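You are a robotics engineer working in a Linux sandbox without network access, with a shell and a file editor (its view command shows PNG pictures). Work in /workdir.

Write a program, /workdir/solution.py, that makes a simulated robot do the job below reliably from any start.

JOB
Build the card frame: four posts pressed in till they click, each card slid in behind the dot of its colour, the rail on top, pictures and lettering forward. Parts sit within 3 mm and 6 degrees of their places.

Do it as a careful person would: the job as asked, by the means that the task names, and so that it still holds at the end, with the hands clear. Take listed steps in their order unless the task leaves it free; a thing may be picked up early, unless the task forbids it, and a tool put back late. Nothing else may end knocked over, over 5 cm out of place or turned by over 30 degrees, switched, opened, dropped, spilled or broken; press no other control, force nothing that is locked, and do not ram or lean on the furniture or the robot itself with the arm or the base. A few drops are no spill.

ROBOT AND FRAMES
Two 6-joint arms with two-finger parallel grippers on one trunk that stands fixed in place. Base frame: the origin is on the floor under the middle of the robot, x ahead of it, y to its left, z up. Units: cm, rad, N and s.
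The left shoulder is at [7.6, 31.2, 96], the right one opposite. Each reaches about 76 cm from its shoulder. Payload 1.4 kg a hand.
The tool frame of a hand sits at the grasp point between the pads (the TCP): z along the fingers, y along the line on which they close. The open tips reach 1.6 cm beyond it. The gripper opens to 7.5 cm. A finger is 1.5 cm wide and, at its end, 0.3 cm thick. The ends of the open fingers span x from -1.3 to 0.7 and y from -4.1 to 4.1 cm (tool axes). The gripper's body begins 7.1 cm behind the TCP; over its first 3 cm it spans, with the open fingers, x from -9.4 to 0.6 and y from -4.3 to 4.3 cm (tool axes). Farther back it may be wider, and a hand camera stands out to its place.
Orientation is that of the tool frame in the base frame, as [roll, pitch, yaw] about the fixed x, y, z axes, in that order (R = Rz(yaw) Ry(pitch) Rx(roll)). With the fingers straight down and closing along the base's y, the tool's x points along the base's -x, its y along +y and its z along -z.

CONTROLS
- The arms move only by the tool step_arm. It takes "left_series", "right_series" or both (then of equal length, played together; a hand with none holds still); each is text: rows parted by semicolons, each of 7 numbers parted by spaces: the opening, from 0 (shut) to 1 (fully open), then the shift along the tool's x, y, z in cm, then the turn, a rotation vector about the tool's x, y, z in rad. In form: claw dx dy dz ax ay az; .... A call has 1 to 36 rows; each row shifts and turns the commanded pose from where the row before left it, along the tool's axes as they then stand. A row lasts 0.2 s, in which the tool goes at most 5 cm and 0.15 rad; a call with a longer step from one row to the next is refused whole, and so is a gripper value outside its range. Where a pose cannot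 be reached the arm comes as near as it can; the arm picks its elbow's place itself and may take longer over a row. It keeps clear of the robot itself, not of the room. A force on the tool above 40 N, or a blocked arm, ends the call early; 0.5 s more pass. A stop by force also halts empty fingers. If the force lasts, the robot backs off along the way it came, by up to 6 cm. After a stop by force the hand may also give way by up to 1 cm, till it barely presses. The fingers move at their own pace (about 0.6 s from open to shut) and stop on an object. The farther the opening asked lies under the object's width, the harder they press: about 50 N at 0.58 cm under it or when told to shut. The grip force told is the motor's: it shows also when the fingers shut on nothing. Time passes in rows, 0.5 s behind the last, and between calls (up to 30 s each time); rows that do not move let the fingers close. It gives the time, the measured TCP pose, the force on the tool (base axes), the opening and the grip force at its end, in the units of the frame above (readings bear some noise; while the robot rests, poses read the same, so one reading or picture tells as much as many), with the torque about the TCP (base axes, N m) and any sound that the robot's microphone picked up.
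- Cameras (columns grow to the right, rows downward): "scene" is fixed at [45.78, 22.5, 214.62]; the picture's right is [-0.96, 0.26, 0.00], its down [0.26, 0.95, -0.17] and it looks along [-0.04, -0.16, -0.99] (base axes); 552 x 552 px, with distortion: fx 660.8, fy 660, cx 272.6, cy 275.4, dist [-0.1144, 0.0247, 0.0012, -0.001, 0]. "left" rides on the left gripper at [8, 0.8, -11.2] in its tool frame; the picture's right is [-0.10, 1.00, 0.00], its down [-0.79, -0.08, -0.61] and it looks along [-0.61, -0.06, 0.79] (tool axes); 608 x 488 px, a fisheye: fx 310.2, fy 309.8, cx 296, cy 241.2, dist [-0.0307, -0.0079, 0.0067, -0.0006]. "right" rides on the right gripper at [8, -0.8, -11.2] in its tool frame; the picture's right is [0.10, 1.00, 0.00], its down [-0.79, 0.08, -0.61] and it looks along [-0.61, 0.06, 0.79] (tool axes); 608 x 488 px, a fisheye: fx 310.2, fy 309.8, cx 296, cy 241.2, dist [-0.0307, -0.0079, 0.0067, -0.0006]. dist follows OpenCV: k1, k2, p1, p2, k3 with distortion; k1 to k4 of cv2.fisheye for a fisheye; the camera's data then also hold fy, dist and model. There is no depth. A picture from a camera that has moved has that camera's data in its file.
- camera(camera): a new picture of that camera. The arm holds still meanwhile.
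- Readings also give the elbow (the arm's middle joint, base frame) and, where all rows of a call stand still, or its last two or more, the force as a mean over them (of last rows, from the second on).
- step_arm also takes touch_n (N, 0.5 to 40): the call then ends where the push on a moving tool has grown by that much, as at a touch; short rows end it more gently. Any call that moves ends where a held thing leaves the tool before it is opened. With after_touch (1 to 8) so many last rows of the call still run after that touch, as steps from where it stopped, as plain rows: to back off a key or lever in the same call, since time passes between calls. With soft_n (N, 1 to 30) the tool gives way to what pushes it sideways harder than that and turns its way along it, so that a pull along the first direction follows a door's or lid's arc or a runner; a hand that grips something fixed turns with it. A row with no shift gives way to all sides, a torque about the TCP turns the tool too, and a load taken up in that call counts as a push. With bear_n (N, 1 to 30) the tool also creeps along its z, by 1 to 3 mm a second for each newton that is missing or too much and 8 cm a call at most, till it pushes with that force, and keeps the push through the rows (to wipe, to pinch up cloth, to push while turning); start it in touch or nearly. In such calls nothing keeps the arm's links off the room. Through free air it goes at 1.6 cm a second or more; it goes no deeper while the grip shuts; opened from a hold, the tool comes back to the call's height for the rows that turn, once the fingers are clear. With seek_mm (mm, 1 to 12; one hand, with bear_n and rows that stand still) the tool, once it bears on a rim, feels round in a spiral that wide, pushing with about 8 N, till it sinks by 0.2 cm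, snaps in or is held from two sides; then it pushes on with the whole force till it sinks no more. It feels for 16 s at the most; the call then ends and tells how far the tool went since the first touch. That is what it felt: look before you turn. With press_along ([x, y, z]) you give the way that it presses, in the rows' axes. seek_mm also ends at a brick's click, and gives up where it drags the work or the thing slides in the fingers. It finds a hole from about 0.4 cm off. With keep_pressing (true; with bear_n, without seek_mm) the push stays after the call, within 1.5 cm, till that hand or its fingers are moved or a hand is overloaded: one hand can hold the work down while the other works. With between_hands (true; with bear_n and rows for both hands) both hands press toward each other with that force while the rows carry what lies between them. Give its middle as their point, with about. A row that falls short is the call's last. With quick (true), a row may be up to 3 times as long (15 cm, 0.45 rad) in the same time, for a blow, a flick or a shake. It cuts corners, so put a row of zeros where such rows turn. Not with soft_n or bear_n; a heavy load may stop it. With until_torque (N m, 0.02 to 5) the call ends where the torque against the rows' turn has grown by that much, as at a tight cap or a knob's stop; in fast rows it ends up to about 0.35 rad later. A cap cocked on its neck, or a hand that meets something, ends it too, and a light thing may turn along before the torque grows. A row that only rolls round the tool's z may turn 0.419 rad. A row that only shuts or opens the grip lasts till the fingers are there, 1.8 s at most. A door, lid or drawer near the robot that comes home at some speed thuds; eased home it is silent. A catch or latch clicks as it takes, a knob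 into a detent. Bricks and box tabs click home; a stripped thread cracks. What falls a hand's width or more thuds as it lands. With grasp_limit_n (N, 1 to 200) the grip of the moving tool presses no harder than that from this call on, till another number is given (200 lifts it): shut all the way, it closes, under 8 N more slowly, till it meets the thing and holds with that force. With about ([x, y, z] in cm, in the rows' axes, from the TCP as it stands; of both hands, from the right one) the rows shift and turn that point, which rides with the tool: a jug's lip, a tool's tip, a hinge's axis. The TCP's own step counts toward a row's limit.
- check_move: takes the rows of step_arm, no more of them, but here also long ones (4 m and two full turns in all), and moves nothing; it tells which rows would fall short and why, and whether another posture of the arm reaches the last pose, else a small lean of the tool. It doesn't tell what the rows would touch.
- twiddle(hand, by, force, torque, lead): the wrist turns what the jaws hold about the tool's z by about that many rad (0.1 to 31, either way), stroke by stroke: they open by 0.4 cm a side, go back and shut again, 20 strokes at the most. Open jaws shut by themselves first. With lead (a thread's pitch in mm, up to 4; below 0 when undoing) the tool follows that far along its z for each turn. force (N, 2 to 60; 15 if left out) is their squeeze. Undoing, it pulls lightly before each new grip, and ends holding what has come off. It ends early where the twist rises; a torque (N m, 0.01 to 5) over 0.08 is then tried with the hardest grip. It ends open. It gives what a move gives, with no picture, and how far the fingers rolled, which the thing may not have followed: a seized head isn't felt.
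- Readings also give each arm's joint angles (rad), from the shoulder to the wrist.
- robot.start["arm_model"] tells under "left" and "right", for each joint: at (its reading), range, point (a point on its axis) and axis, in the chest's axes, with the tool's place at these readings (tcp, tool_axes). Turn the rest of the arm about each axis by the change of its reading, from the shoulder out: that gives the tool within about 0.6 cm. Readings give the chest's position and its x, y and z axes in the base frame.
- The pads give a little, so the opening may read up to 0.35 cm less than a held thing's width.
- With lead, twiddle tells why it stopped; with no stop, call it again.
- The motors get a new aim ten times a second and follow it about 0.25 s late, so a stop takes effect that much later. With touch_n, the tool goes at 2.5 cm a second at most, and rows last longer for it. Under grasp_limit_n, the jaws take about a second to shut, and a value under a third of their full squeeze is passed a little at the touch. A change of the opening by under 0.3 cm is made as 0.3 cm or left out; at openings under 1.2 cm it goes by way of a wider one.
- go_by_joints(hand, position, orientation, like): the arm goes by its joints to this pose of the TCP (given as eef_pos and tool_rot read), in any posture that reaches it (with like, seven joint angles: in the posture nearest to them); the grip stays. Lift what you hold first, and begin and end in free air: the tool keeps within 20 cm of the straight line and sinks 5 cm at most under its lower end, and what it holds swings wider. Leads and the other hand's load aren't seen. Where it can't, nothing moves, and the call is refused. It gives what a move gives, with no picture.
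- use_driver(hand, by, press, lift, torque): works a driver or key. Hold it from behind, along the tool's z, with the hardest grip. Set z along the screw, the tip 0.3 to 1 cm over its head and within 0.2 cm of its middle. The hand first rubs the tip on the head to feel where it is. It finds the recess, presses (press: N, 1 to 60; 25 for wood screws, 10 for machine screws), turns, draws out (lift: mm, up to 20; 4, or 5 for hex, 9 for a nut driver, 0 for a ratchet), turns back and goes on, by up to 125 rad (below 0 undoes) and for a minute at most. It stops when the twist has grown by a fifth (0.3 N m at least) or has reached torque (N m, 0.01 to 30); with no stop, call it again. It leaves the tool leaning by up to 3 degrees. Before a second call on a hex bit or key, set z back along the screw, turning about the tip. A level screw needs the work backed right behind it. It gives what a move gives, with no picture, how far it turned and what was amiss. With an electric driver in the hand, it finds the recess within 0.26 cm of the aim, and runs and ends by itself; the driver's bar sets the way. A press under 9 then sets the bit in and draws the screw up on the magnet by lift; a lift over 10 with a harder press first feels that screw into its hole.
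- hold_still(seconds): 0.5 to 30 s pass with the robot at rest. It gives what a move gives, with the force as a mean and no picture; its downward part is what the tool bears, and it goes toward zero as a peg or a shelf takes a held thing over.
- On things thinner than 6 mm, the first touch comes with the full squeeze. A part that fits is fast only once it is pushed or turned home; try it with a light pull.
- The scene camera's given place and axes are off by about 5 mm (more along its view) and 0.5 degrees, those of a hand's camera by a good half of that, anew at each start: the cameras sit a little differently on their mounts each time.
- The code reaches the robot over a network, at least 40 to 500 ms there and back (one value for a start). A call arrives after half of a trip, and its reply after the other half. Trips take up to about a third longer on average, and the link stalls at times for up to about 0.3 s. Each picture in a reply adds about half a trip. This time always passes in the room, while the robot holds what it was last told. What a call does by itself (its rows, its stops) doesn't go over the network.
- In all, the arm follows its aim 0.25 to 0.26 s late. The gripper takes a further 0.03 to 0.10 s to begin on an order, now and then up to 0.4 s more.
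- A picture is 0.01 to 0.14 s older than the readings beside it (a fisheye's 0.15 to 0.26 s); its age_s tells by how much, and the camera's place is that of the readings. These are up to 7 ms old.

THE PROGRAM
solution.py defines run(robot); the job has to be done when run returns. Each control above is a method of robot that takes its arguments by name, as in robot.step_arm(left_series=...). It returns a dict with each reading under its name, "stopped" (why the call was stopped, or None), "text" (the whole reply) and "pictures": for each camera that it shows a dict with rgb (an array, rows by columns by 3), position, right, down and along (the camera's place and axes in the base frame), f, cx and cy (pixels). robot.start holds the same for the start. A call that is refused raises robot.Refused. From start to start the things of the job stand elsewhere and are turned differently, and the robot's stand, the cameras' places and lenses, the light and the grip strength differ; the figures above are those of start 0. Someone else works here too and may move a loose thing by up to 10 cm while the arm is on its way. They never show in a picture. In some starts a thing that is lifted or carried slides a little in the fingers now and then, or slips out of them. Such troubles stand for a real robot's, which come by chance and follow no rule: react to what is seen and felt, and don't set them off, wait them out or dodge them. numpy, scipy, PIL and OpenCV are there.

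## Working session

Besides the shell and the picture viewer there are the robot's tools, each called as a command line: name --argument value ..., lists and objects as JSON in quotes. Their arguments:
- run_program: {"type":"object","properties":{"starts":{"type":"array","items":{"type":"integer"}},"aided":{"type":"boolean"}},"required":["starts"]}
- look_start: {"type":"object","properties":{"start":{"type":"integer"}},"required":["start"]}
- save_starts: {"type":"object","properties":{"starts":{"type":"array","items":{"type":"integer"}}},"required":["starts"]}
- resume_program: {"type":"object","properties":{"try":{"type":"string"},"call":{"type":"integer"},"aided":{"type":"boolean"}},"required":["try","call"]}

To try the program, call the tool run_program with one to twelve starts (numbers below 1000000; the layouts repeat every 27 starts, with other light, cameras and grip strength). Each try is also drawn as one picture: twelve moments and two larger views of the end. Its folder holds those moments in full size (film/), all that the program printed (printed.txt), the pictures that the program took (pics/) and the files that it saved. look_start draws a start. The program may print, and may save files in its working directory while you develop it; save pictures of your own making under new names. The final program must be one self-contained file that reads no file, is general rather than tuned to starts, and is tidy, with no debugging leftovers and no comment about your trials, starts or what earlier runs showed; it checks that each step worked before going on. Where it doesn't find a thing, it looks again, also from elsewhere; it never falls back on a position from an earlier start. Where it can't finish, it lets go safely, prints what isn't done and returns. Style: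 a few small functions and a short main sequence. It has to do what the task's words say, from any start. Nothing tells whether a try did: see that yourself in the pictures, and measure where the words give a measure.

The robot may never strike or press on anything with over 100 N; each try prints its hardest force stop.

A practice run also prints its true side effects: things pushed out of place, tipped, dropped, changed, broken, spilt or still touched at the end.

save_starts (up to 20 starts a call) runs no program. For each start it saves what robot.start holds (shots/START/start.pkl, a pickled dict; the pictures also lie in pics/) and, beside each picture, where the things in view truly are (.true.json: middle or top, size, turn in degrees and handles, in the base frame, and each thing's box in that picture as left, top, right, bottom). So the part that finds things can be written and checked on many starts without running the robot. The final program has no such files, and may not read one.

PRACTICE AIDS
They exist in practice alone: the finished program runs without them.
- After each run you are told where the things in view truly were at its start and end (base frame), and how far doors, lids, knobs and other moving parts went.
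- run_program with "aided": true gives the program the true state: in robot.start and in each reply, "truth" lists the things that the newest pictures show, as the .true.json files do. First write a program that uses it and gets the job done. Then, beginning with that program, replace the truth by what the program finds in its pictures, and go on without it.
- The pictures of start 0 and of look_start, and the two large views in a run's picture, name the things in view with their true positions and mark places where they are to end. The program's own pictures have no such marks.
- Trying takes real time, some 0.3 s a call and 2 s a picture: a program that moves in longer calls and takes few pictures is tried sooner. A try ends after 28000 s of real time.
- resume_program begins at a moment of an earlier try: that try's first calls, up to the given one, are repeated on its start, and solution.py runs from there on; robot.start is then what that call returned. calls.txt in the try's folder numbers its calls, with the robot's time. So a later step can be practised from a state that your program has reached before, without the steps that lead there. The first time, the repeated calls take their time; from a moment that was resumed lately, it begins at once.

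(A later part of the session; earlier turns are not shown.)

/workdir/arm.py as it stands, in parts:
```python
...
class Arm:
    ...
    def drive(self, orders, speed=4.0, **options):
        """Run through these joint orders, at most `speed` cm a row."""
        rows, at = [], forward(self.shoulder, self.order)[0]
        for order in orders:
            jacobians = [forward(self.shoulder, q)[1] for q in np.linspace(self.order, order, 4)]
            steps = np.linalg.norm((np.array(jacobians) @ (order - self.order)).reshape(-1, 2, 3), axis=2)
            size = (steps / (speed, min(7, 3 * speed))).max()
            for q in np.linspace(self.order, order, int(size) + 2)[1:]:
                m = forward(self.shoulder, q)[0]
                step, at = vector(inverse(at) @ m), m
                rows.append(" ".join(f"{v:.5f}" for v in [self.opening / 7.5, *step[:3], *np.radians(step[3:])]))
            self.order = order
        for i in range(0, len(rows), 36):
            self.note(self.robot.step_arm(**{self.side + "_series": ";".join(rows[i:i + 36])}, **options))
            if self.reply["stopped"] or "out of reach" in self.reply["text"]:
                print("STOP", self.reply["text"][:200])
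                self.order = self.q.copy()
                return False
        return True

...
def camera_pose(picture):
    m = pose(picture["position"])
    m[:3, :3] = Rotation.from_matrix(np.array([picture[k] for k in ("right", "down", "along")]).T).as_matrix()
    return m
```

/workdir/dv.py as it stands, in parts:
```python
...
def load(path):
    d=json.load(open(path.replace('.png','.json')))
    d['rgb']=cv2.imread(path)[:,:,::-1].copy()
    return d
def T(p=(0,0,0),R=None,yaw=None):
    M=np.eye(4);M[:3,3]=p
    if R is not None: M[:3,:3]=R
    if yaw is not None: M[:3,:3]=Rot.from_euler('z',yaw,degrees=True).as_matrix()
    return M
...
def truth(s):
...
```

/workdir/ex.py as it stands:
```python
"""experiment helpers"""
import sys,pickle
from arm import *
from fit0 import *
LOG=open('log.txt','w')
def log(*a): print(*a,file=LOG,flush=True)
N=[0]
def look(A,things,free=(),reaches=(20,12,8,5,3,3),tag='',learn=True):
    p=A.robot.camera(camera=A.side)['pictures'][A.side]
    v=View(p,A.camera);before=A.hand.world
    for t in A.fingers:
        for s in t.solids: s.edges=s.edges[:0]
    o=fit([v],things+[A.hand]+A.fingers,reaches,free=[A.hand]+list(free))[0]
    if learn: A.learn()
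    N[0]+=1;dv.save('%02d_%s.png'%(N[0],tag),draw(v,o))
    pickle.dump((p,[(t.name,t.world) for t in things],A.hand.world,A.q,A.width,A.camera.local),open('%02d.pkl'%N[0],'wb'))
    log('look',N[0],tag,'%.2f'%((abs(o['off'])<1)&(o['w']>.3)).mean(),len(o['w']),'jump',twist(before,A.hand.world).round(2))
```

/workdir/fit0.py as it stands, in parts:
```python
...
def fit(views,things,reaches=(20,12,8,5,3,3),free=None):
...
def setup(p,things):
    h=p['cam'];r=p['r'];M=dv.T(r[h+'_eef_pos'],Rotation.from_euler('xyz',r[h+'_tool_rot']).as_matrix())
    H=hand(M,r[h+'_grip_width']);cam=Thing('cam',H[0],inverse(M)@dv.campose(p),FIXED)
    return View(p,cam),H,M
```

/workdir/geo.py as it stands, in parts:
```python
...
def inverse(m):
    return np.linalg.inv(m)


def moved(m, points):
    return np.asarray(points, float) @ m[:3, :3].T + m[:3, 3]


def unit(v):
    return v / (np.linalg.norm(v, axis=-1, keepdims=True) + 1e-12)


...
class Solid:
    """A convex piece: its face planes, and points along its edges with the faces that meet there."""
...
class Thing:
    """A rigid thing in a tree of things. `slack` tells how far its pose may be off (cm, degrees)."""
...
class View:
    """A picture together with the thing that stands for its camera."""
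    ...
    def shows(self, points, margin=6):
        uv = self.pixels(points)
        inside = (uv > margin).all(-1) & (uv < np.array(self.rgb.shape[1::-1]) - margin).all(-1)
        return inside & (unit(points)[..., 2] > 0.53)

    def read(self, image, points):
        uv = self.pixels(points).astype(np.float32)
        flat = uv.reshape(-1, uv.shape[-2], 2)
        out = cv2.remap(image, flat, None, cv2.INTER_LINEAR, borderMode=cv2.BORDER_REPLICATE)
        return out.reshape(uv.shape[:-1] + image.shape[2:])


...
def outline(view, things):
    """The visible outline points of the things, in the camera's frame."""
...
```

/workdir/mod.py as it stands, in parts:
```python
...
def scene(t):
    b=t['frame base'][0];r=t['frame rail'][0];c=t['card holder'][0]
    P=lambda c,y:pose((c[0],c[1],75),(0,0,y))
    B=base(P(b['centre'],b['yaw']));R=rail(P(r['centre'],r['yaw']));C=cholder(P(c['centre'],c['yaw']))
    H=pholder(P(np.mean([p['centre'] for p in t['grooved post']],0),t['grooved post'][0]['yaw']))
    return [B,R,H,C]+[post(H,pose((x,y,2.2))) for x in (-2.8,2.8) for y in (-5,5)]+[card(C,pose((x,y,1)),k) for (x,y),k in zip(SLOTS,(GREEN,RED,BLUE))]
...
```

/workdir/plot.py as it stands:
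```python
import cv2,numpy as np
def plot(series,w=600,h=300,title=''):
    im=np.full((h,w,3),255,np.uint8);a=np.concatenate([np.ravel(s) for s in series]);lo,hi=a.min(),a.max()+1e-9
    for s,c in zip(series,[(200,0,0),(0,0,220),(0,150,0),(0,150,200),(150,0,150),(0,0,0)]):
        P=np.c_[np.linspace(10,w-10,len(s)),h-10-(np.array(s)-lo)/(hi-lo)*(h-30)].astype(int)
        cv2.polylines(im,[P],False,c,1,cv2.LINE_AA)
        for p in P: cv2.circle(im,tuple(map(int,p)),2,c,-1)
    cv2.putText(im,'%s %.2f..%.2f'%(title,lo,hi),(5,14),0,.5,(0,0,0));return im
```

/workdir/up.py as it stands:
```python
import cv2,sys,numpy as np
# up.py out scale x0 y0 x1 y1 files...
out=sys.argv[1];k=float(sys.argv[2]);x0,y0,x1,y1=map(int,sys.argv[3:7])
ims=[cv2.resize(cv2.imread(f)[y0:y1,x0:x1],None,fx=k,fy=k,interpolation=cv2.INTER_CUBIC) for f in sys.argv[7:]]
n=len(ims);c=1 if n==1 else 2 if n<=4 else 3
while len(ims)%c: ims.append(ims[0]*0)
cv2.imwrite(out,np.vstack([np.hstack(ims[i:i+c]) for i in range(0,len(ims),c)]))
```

run_program --starts '[2,5]' --aided true

```text
start 2: the program ran to its end; ended at 140 s after 75 calls; force stops 0; side effects: none; picture: runs/011_start2/film.png
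truly, at the start (base frame, cm): frame base middle [46.5, 6.4, 76.1], turned -87.0 degrees; prize card middle [46.2, -21.9, 81.1], turned -103.0 degrees; prize card middle [41.0, -18.2, 81.1], turned -103.0 degrees; prize card middle [34.6, -19.2, 81.1], turned -103.0 degrees; frame rail middle [34.1, 6.9, 75.8], turned -82.0 degrees; grooved post middle [38.0, 35.7, 82.4], turned -103.0 degrees; grooved post middle [47.7, 33.4, 82.4], turned -103.0 degrees; grooved post middle [36.7, 30.2, 82.4], turned -103.0 degrees; grooved post middle [46.4, 28.0, 82.4], turned -103.0 degrees; card holder middle [40.7, -19.4, 76.3], turned -103.0 degrees; post holder middle [42.2, 31.8, 76.1], turned -103.0 degrees; block battery middle [58.5, -8.5, 75.8], turned -90.0 degrees; plastic drawer tag middle [57.0, -18.0, 75.3], turned -90.0 degrees; battery tester test button middle [62.7, 1.0, 77.8], slid to -0.0 (shut 0.0, open 0.3); block battery middle [63.5, -8.5, 75.8], turned -90.0 degrees; tag printer clear button middle [62.4, -18.2, 78.8], slid to -0.0 (shut 0.0, open 0.3)
truly, at the end (base frame, cm): frame base middle [46.5, 6.4, 76.1], turned -87.0 degrees; prize card middle [46.2, -21.9, 81.1], turned -103.0 degrees; prize card middle [41.0, -18.2, 81.1], turned -103.0 degrees; prize card middle [34.6, -19.2, 81.1], turned -103.0 degrees; frame rail middle [34.1, 6.9, 75.8], turned -82.0 degrees; grooved post middle [38.0, 35.7, 82.4], turned -103.0 degrees; grooved post middle [47.7, 33.4, 82.4], turned -103.0 degrees; grooved post middle [36.7, 30.2, 82.4], turned -103.0 degrees; grooved post middle [46.4, 28.0, 82.4], turned -103.0 degrees; colored pencil middle [64.0, 16.4, 83.3], turned 0.0 degrees; colored pencil middle [66.5, 12.1, 83.3], turned 0.0 degrees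; battery tester test button middle [62.7, 1.0, 77.8], slid to -0.0 (shut 0.0, open 0.3); colored pencil middle [69.0, 16.5, 83.3], turned 0.0 degrees; pencil cup middle [66.5, 15.0, 79.0], turned 0.0 degrees; battery tester middle [66.5, 1.0, 76.7], turned -90.0 degrees; block battery middle [58.5, -8.5, 75.8], turned -90.0 degrees
truly, parts that move: battery tester test button slides from 0 (shut) to 3 (open) mm: -0 at the start, -0 to -0 on the way, -0 at the end; tag printer clear button slides from 0 (shut) to 3 (open) mm: -0 at the start, -0 to -0 on the way, -0 at the end
 7.5
left_grasp_force: 0.2

STOP time_s: 128.0
left_eef_pos: [47.91, 7.49, 94.09]
left_tool_rot: [3.1, 0.483, 3.112]
left_ft_force: [-2.7, 2.8, -1.2]
left_wrist_torque: [0.03, 0.03, -0.05]
left_grip_width: 7.5
left_grasp_force: 0.1
l
STOP time_s: 129.1
left_eef_pos: [47.91, 7.49, 94.09]
left_tool_rot: [3.1, 0.483, 3.112]
left_ft_force: [-2.2, 2.0, -0.7]
left_wrist_torque: [0.01, 0.07, -0.01]
left_grip_width: 7.5
left_grasp_force: 0.1
l
STOP time_s: 130.2
left_eef_pos: [47.91, 7.49, 94.09]
left_tool_rot: [3.1, 0.483, 3.112]
left_ft_force: [-3.6, 2.2, -0.1]
left_wrist_torque: [0.01, -0.02, -0.02]
left_grip_width: 7.5
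left_grasp_force: 0.0

STOP time_s: 131.2
left_eef_pos: [47.91, 7.49, 94.09]
left_tool_rot: [3.1, 0.483, 3.112]
left_ft_force: [-3.5, 2.4, -0.3]
left_wrist_torque: [0.01, 0.0, -0.05]
left_grip_width: 7.5
left_grasp_force: 0.1
le
STOP time_s: 132.3
left_eef_pos: [47.91, 7.49, 94.09]
left_tool_rot: [3.1, 0.483, 3.112]
left_ft_force: [-2.9, 2.2, -1.2]
left_wrist_torque: [-0.01, 0.03, -0.02]
left_grip_width: 7.5
left_grasp_force: 0.0

STOP time_s: 133.4
left_eef_pos: [47.91, 7.49, 94.1]
left_tool_rot: [3.1, 0.483, 3.112]
left_ft_force: [-1.9, 1.2, -0.9]
left_wrist_torque: [-0.02, 0.06, -0.04]
left_grip_width: 7.5
left_grasp_force: 0.1
l
STOP time_s: 134.5
left_eef_pos: [47.91, 7.49, 94.1]
left_tool_rot: [3.1, 0.483, 3.112]
left_ft_force: [-2.6, 1.1, -1.5]
left_wrist_torque: [0.01, 0.05, -0.02]
left_grip_width: 7.5
left_grasp_force: 0.1
le
STOP time_s: 135.5
left_eef_pos: [47.91, 7.49, 94.1]
left_tool_rot: [3.1, 0.483, 3.112]
left_ft_force: [-2.3, 2.2, -1.4]
left_wrist_torque: [0.0, -0.01, -0.05]
left_grip_width: 7.5
left_grasp_force: 0.1
le
STOP time_s: 136.6
left_eef_pos: [47.91, 7.49, 94.1]
left_tool_rot: [3.1, 0.483, 3.112]
left_ft_force: [-2.5, 1.7, 0.0]
left_wrist_torque: [-0.01, 0.03, -0.03]
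left_grip_width: 7.5
left_grasp_force: 0.0
le
STOP time_s: 137.6
left_eef_pos: [47.91, 7.49, 94.1]
left_tool_rot: [3.1, 0.483, 3.112]
left_ft_force: [-2.6, 2.0, -0.5]
left_wrist_torque: [0.01, 0.07, -0.03]
left_grip_width: 7.5
left_grasp_force: 0.0
le
STOP time_s: 138.8
left_eef_pos: [47.91, 7.49, 94.1]
left_tool_rot: [3.1, 0.483, 3.112]
left_ft_force: [-2.7, 1.9, -0.5]
left_wrist_torque: [0.01, 0.05, -0.05]
left_grip_width: 7.5
left_grasp_force: 0.1
le
STOP time_s: 139.8
left_eef_pos: [47.91, 7.49, 94.1]
left_tool_rot: [3.1, 0.483, 3.112]
left_ft_force: [-2.7, 2.2, -0.5]
left_wrist_torque: [-0.02, 0.02, -0.03]
left_grip_width: 7.5
left_grasp_force: 0.0
l

start 5: the program ran to its end; ended at 134 s after 75 calls; force stops 0; side effects: none; picture: runs/011_start5/film.png
truly, at the start (base frame, cm): frame base middle [52.2, -3.5, 76.1], turned -98.0 degrees; prize card middle [50.7, -28.6, 81.1], turned -83.0 degrees; prize card middle [44.4, -26.9, 81.1], turned -83.0 degrees; prize card middle [38.8, -30.0, 81.1], turned -83.0 degrees; frame rail middle [36.8, -3.8, 75.8], turned -92.0 degrees; grooved post middle [42.2, 25.0, 82.4], turned -78.0 degrees; grooved post middle [52.0, 27.1, 82.4], turned -78.0 degrees; grooved post middle [43.3, 19.5, 82.4], turned -78.0 degrees; grooved post middle [53.1, 21.6, 82.4], turned -78.0 degrees; card holder middle [44.6, -28.1, 76.3], turned -83.0 degrees; block battery middle [63.5, -18.5, 75.8], turned -90.0 degrees; plastic drawer tag middle [62.0, -28.0, 75.3], turned -90.0 degrees; battery tester test button middle [67.7, -9.0, 77.8], slid to -0.0 (shut 0.0, open 0.3); post holder middle [47.7, 23.3, 76.1], turned -78.0 degrees; block battery middle [68.5, -18.5, 75.8], turned -90.0 degrees; tag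 printer clear button middle [67.4, -28.2, 78.8], slid to -0.0 (shut 0.0, open 0.3)
truly, at the end (base frame, cm): frame base middle [52.2, -3.5, 76.1], turned -98.0 degrees; prize card middle [50.7, -28.6, 81.1], turned -83.0 degrees; prize card middle [44.4, -26.9, 81.1], turned -83.0 degrees; prize card middle [38.8, -30.0, 81.1], turned -83.0 degrees; frame rail middle [36.8, -3.8, 75.8], turned -92.0 degrees; grooved post middle [42.2, 25.0, 82.4], turned -78.0 degrees; grooved post middle [52.0, 27.1, 82.4], turned -78.0 degrees; grooved post middle [43.3, 19.5, 82.4], turned -78.0 degrees; grooved post middle [53.1, 21.6, 82.4], turned -78.0 degrees; colored pencil middle [69.0, 6.4, 83.3], turned 0.0 degrees; colored pencil middle [71.5, 2.1, 83.3], turned 0.0 degrees; battery tester test button middle [67.7, -9.0, 77.8], slid to -0.0 (shut 0.0, open 0.3); card holder middle [44.6, -28.1, 76.3], turned -83.0 degrees; colored pencil middle [74.0, 6.5, 83.3], turned 0.0 degrees; pencil cup middle [71.5, 5.0, 79.0], turned 0.0 degrees; block battery middle [63.5, -18.5, 75.8], turned -90.0 degrees
truly, parts that move: battery tester test button slides from 0 (shut) to 3 (open) mm: -0 at the start, -0 to -0 on the way, -0 at the end; tag printer clear button slides from 0 (shut) to 3 (open) mm: -0 at the start, -0 to -0 on the way, -0 at the end
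dth: 7.5
left_grasp_force: 
STOP time_s: 122.7
left_eef_pos: [47.83, -0.19, 94.51]
left_tool_rot: [3.131, 0.651, -3.138]
left_ft_force: [-2.5, 2.9, -1.7]
left_wrist_torque: [-0.02, -0.02, -0.05]
left_grip_width: 7.5
left_grasp_force:
STOP time_s: 123.8
left_eef_pos: [47.83, -0.19, 94.51]
left_tool_rot: [3.131, 0.651, -3.138]
left_ft_force: [-2.0, 3.2, -1.0]
left_wrist_torque: [-0.01, 0.01, 0.0]
left_grip_width: 7.5
left_grasp_force: 0.
STOP time_s: 124.7
left_eef_pos: [47.83, -0.19, 94.51]
left_tool_rot: [3.131, 0.651, -3.138]
left_ft_force: [-2.2, 3.6, -0.1]
left_wrist_torque: [-0.02, 0.02, -0.03]
left_grip_width: 7.5
left_grasp_force: 
STOP time_s: 125.7
left_eef_pos: [47.83, -0.19, 94.51]
left_tool_rot: [3.131, 0.651, -3.138]
left_ft_force: [-1.8, 3.6, -1.1]
left_wrist_torque: [-0.01, 0.05, -0.02]
left_grip_width: 7.5
left_grasp_force: 
STOP time_s: 126.7
left_eef_pos: [47.83, -0.19, 94.51]
left_tool_rot: [3.131, 0.651, -3.138]
left_ft_force: [-1.8, 3.0, -0.2]
left_wrist_torque: [0.02, 0.03, -0.02]
left_grip_width: 7.5
left_grasp_force: 0
STOP time_s: 127.7
left_eef_pos: [47.83, -0.19, 94.51]
left_tool_rot: [3.131, 0.651, -3.138]
left_ft_force: [-2.0, 4.0, -0.7]
left_wrist_torque: [0.01, 0.05, -0.05]
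left_grip_width: 7.5
left_grasp_force: 0
STOP time_s: 128.7
left_eef_pos: [47.83, -0.19, 94.51]
left_tool_rot: [3.131, 0.651, -3.138]
left_ft_force: [-1.5, 3.3, -1.4]
left_wrist_torque: [0.04, 0.05, -0.02]
left_grip_width: 7.5
left_grasp_force: 0
STOP time_s: 129.6
left_eef_pos: [47.83, -0.19, 94.51]
left_tool_rot: [3.131, 0.651, -3.138]
left_ft_force: [-2.5, 3.7, -1.2]
left_wrist_torque: [0.03, 0.0, -0.04]
left_grip_width: 7.5
left_grasp_force: 0.
STOP time_s: 130.7
left_eef_pos: [47.83, -0.19, 94.51]
left_tool_rot: [3.131, 0.651, -3.138]
left_ft_force: [-2.3, 3.4, -1.2]
left_wrist_torque: [0.0, 0.05, -0.05]
left_grip_width: 7.5
left_grasp_force: 0.
STOP time_s: 131.6
left_eef_pos: [47.83, -0.19, 94.51]
left_tool_rot: [3.131, 0.651, -3.138]
left_ft_force: [-1.3, 3.3, -1.4]
left_wrist_torque: [0.01, 0.01, -0.03]
left_grip_width: 7.5
left_grasp_force: 0
STOP time_s: 132.6
left_eef_pos: [47.83, -0.19, 94.51]
left_tool_rot: [3.131, 0.651, -3.138]
left_ft_force: [-2.1, 3.0, -1.1]
left_wrist_torque: [-0.03, 0.04, -0.04]
left_grip_width: 7.5
left_grasp_force: 
STOP time_s: 133.6
left_eef_pos: [47.83, -0.19, 94.51]
left_tool_rot: [3.131, 0.651, -3.138]
left_ft_force: [-2.7, 3.8, -0.3]
left_wrist_torque: [-0.04, 0.0, -0.02]
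left_grip_width: 7.5
left_grasp_force: 0
```

```bash
cd /workdir && cat runs/011_start*/log.txt | cut -c1-420; cd runs/010_start2; python3 ../../up.py ../../v/a.png 1.2 300 100 900 900 18_shut.png 19_lift.png 20_over.png 07_lift.png 08_over.png 28_off.png
```

```text
[-16.707  28.644 -13.091 -29.947   4.267  16.168] [ 0.     0.122  2.091 -2.213  0.     0.   ]
back4/3 lag [ 0.35  0.9   0.45 -0.4   0.35  0.35 -0.07 -0.08  0.05] 
   std [0.085 0.218 0.311 0.254 0.045 0.193 0.079 0.068 0.068]
back4/8 lag [ 0.22  1.08  0.22 -0.24  0.61  0.24 -0.09 -0.12  0.06] 
   std [0.073 0.158 0.266 0.163 0.203 0.121 0.061 0.052 0.078]
back6/2 lag [ 0.25  1.26  0.19 -0.18  0.66  0.5  -0.05 -0.14  0.18] 
   std [0.105 0.265 0.432 0.253 0.119 0.161 0.112 0.066 0.125]
dither lag [ 0.02  0.18  0.19 -0.15  0.3  -0.12  0.01 -0.17  0.2 ] 
   std [0.068 0.202 0.298 0.117 0.041 0.121 0.088 0.038 0.092]
[-44.406  37.677 -21.712 -46.906  26.73   36.882] [ 0.     0.151  2.027 -2.178  0.     0.   ]
back4/3 lag [-12.97   5.5   -3.06  -9.01  11.67  10.22  -1.04  10.82  -0.21] 
   std [0.056 0.262 0.527 0.308 0.029 0.054 0.094 0.059 0.106]
back4/8 lag [-12.96   5.58  -3.23  -8.92  11.67  10.21  -1.07  10.84  -0.23] 
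   std [0.098 0.257 0.619 0.363 0.051 0.095 0.104 0.077 0.094]
back6/2 lag [-12.88   5.61  -3.27  -8.95  11.63  10.14  -1.13  10.8   -0.23] 
   std [0.094 0.211 0.286 0.167 0.048 0.09  0.073 0.081 0.081]
dither lag [-13.22   4.79  -3.8   -8.5   11.39  10.01  -1.05  10.87  -0.25] 
   std [0.087 0.236 0.495 0.309 0.045 0.083 0.087 0.075 0.101]
[-16.73   28.683 -13.126 -29.949   4.273  16.19 ] [ 0.     0.122  2.091 -2.213  0.     0.   ]
back4/3 lag [ 0.2   0.94  0.34 -0.31  0.44  0.4  -0.06 -0.01  0.02] 
   std [0.087 0.167 0.179 0.164 0.107 0.102 0.065 0.044 0.072]
back4/8 lag [ 0.17  1.06  0.2  -0.13  0.44  0.29 -0.   -0.02  0.04] 
   std [0.069 0.17  0.223 0.129 0.123 0.089 0.067 0.091 0.104]
back6/2 lag [ 0.29  1.34  0.03 -0.15  0.59  0.31 -0.11 -0.14  0.15] 
   std [0.156 0.215 0.445 0.258 0.069 0.142 0.129 0.087 0.119]
dither lag [-0.02  0.38 -0.16  0.01  0.23 -0.09 -0.04 -0.09  0.18] 
   std [0.052 0.055 0.103 0.154 0.08  0.089 0.061 0.056 0.054]
[-44.415  37.736 -21.786 -46.886  26.734  36.89 ] [ 0.     0.151  2.028 -2.179  0.     0.   ]
back4/3 lag [-3.44  2.05  0.64 -3.14  3.13  2.36  0.41  2.9   0.43] 
   std [0.056 0.262 0.528 0.308 0.029 0.054 0.094 0.059 0.106]
back4/8 lag [-3.43  2.13  0.47 -3.06  3.12  2.35  0.39  2.92  0.41] 
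   std [0.098 0.257 0.619 0.363 0.051 0.094 0.104 0.077 0.094]
back6/2 lag [-3.35  2.15  0.43 -3.08  3.08  2.27  0.33  2.88  0.41] 
   std [0.094 0.211 0.287 0.167 0.048 0.09  0.073 0.081 0.081]
dither lag [-3.69  1.34 -0.11 -2.61  2.85  2.14  0.41  2.95  0.38] 
   std [0.087 0.236 0.493 0.305 0.045 0.083 0.087 0.075 0.1  ]
```

View /workdir/v/a.png

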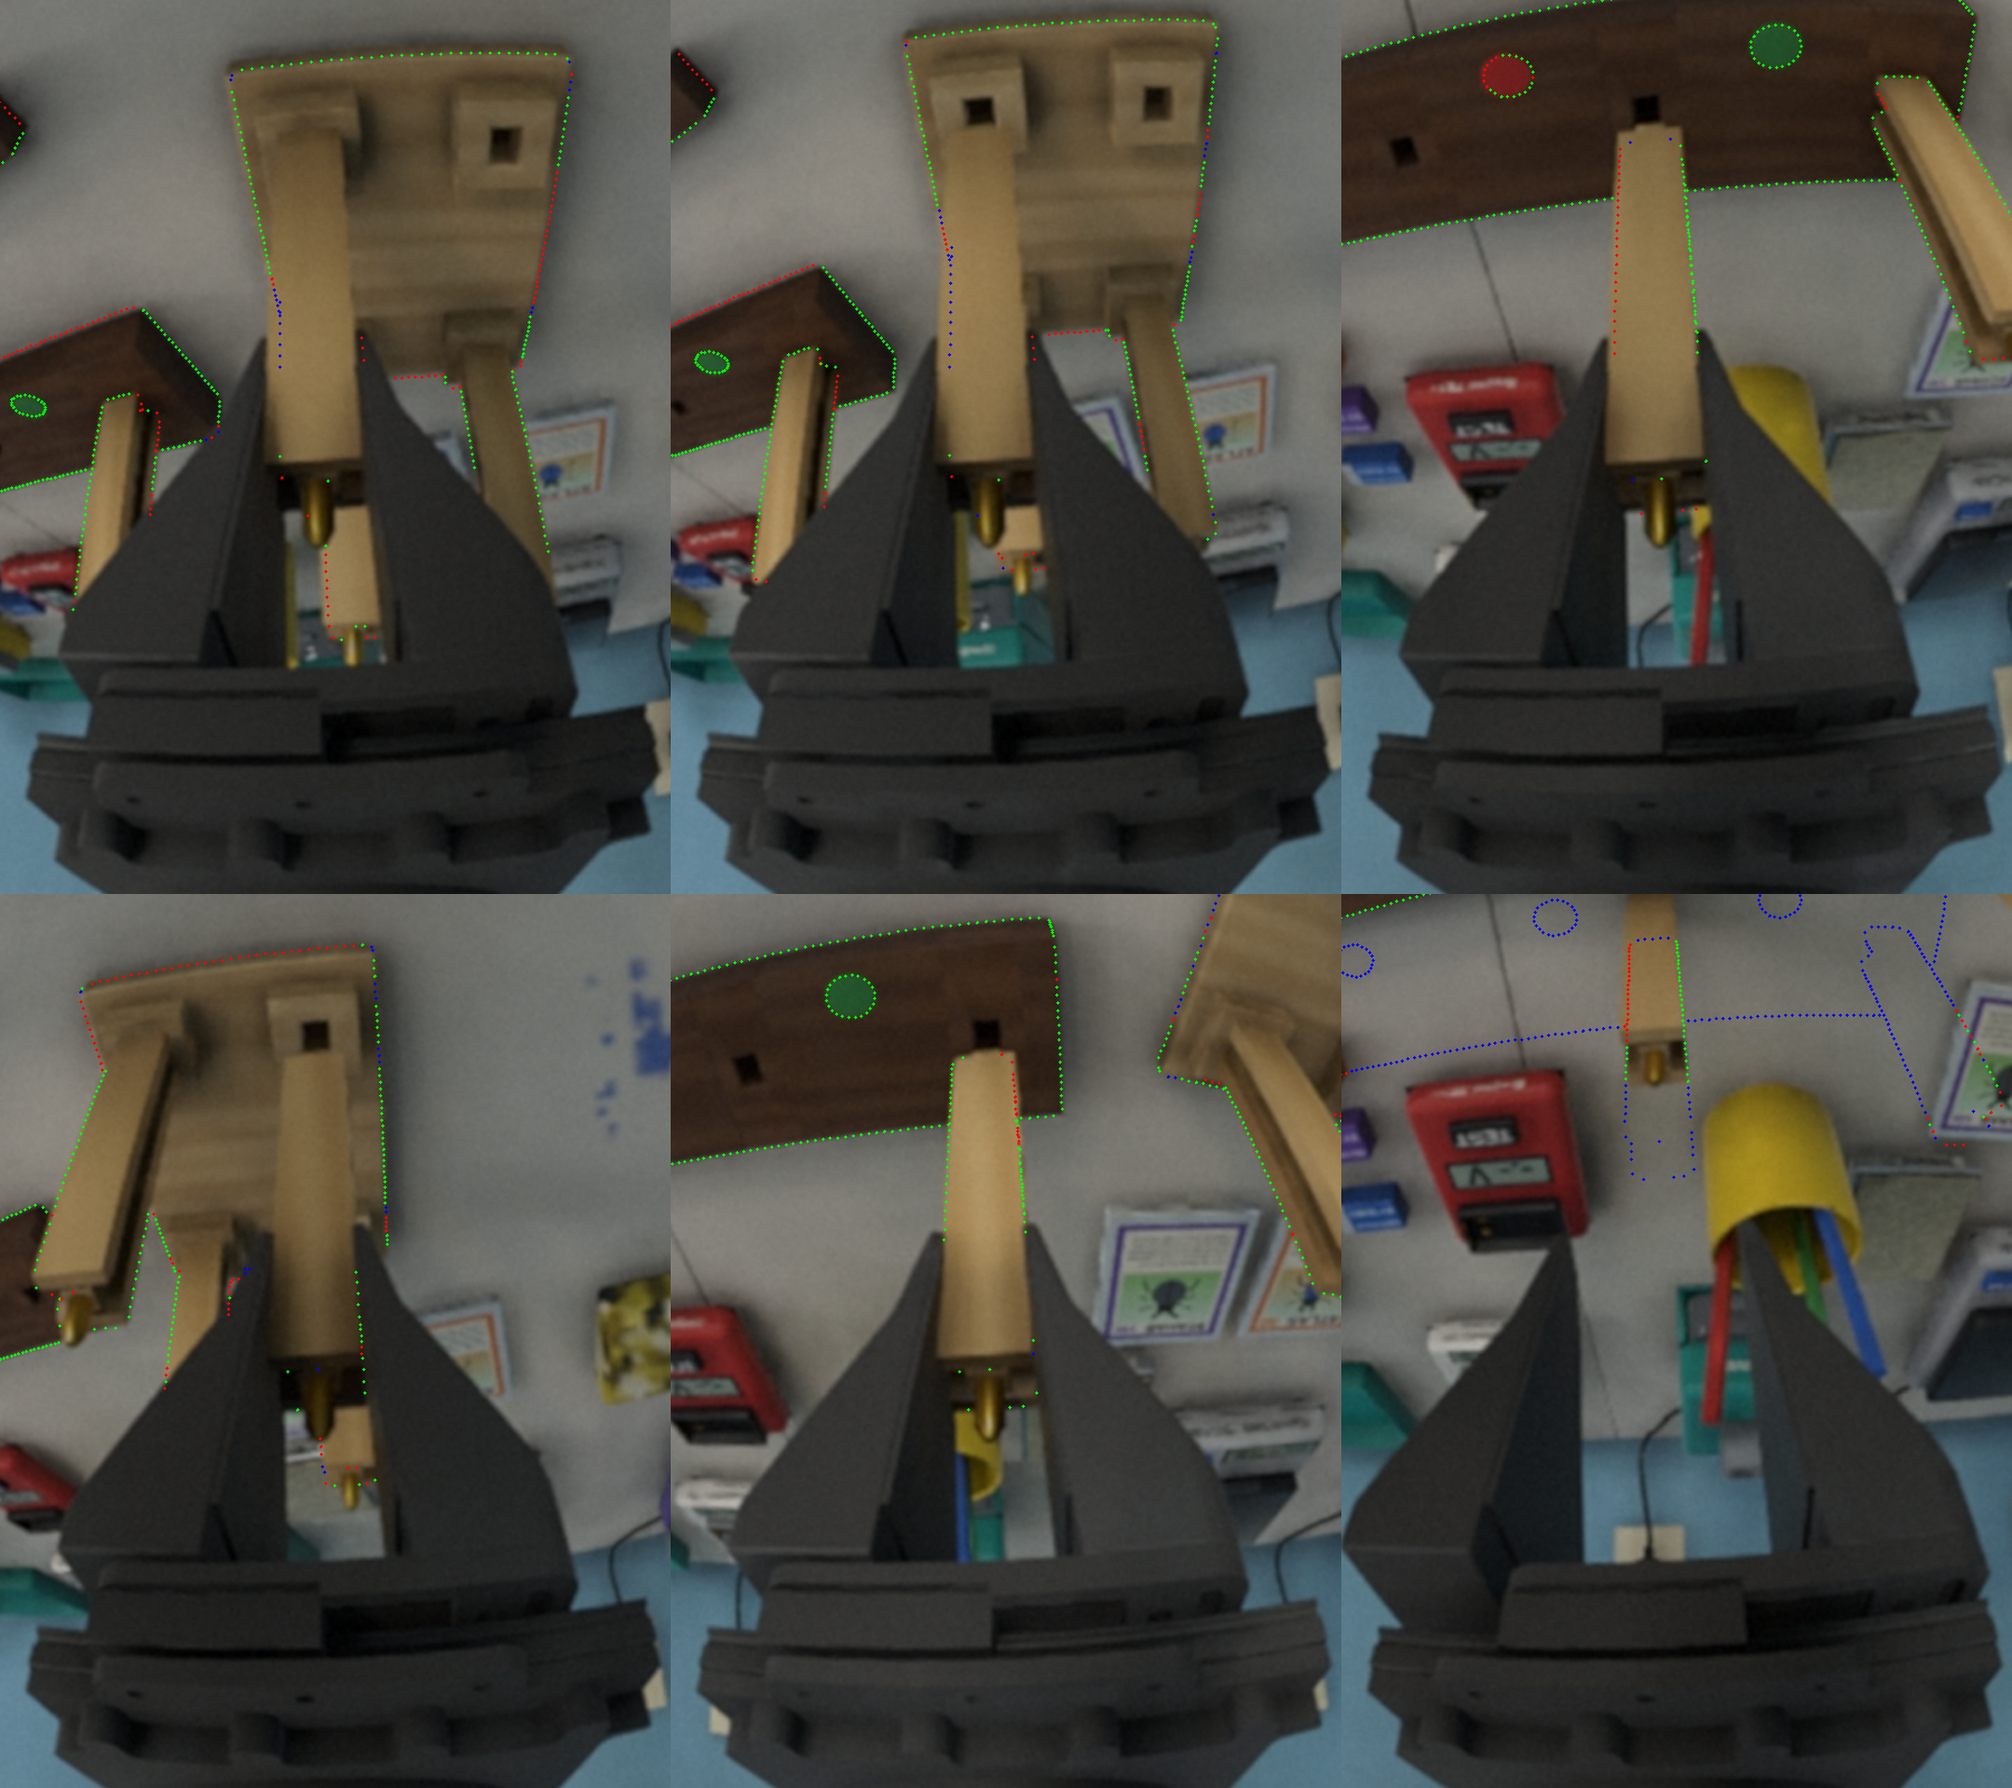

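```bash
cd /workdir && sed -i 's/print("STOP", self.reply\["text"\]\[:200\])/print("STOP", self.reply["stopped"], file=open("log.txt","a"))/' arm.py && sed -i "s/LOG=open('log.txt','w')/LOG=open('log.txt','a')/" ex.py && cat > t14.py <<'E'
from fit0 import *
from arm import camera_pose
from plot import *
import fit0
S={k:[] for k in range(9)};B=[]
for s in range(27):
  st=pickle.load(open(f'shots/{s}/start.pkl','rb'))
  for c in ('scene','left','right'):
    p=dict(st['pictures'][c],cam=c,r=st);things=scene(dv.truth(s))
    if c=='scene':
        cam=Thing('cam',None,camera_pose(p),(.5,.5,.5,.5,.5,.5));v=View(p,cam);H=[];top=cam
    else:
        v,H,M=setup(p,things);top=H[0]
        for t in H[1:]: t.solids=[Solid(x.corners,GREY,0) for x in t.solids]
    if len(outline(v,things+H)['point'])<400: continue
    fit([v],things+H,(30,20,12,8,5,3) if H else (8,5,3),free=[top]);o=fit([v],things+H,(3,3),free=[top]+things[:4])[0]
    good=(abs(o['off'])<1.2)&(o['w']>.3)
    if good.mean()<.65: continue
    X=np.mgrid[35:60:1,-40:40:1,75:76].reshape(3,-1).T;P=moved(inverse(v.camera.world),X);P=P[v.shows(P)]
    col=v.read(v.rgb,P[None])[0];br=col.sum(1);col=col[br>np.percentile(br,50)];grey=np.median(col,0)
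    ray=unit(o['point'])
    prof=v.read(v.rgb,ray[:,None]+np.arange(-4,4.1,.25)[None,:,None]*o['out'][:,None]/v.f)
    for k in S:
        m=good&(o['stuff']==k)
        if m.sum(): S[k].append(prof[m,8]/grey)
    S[8].append(prof[good&(o['behind']==8),-1]/grey)
    m=good&(o['stuff']==0)&(o['behind']==8);pm=prof[m].mean(2)
    row=[]
    for gam in (.5,1,2.2):
        q=pm**gam;d=np.diff(q,axis=1);d=np.maximum(d-.3*d.max(1,keepdims=True),0);row.append(np.median((d*np.arange(-3.875,4,.25)).sum(1)/(d.sum(1)+1e-9)))
    B.append([s,c!='scene',*row,*grey])
B=np.array(B);print(len(B));print(B[B[:,1]==0].mean(0),B[B[:,1]==0].std(0));print(B[B[:,1]==1].mean(0),B[B[:,1]==1].std(0))
im=np.full((700,1400,3),255,np.uint8)
for k,c in zip((8,0,1,2,3,4),((150,150,150),(20,40,90),(0,180,230),(0,0,255),(0,170,0),(255,0,0))):
    x=np.log(np.vstack(S[k])+.03);x=x[::max(1,len(x)//2500)];f=np.c_[x[:,0]-x[:,1],x[:,2]-x[:,1],x.mean(1)]
    print(k,np.percentile(f,[5,50,95],axis=0).T.round(2).tolist())
    for a,b,l in f:
        cv2.circle(im,(int(300+a*250),int(380-b*300)),1,c,-1);cv2.circle(im,(int(1000+(a-b)*150),int(150-l*250)),1,c,-1)
cv2.imwrite('v/a.png',im)
E
time python3 t14.py
```

```text
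78
[ 13.      0.     -0.013   0.09    0.345 152.198 144.81  130.765] [ 7.789  0.     0.085  0.089  0.113 23.871 23.077 22.509]
[ 12.765   1.     -0.218  -0.07    0.242 168.894 158.027 141.76 ] [ 7.77   0.     0.061  0.052  0.063 27.124 23.562 21.462]
8 [[-0.04, -0.0, 0.03], [-0.04, -0.0, 0.02], [-0.48, -0.09, 0.28]]
0 [[0.12, 0.24, 0.31], [-0.29, -0.17, -0.08], [-1.34, -0.99, -0.66]]
1 [[0.08, 0.14, 0.2], [-0.38, -0.27, -0.18], [-1.05, -0.4, 0.01]]
2 [[0.22, 0.89, 1.14], [-0.26, -0.06, 0.01], [-1.07, -0.72, -0.16]]
3 [[-0.73, -0.53, -0.11], [-0.59, -0.48, -0.13], [-1.07, -0.64, -0.08]]
4 [[-0.57, -0.33, -0.0], [0.09, 0.53, 0.66], [-0.97, -0.56, 0.0]]
real	0m40.560s
user	0m45.644s
sys	0m0.455s
```

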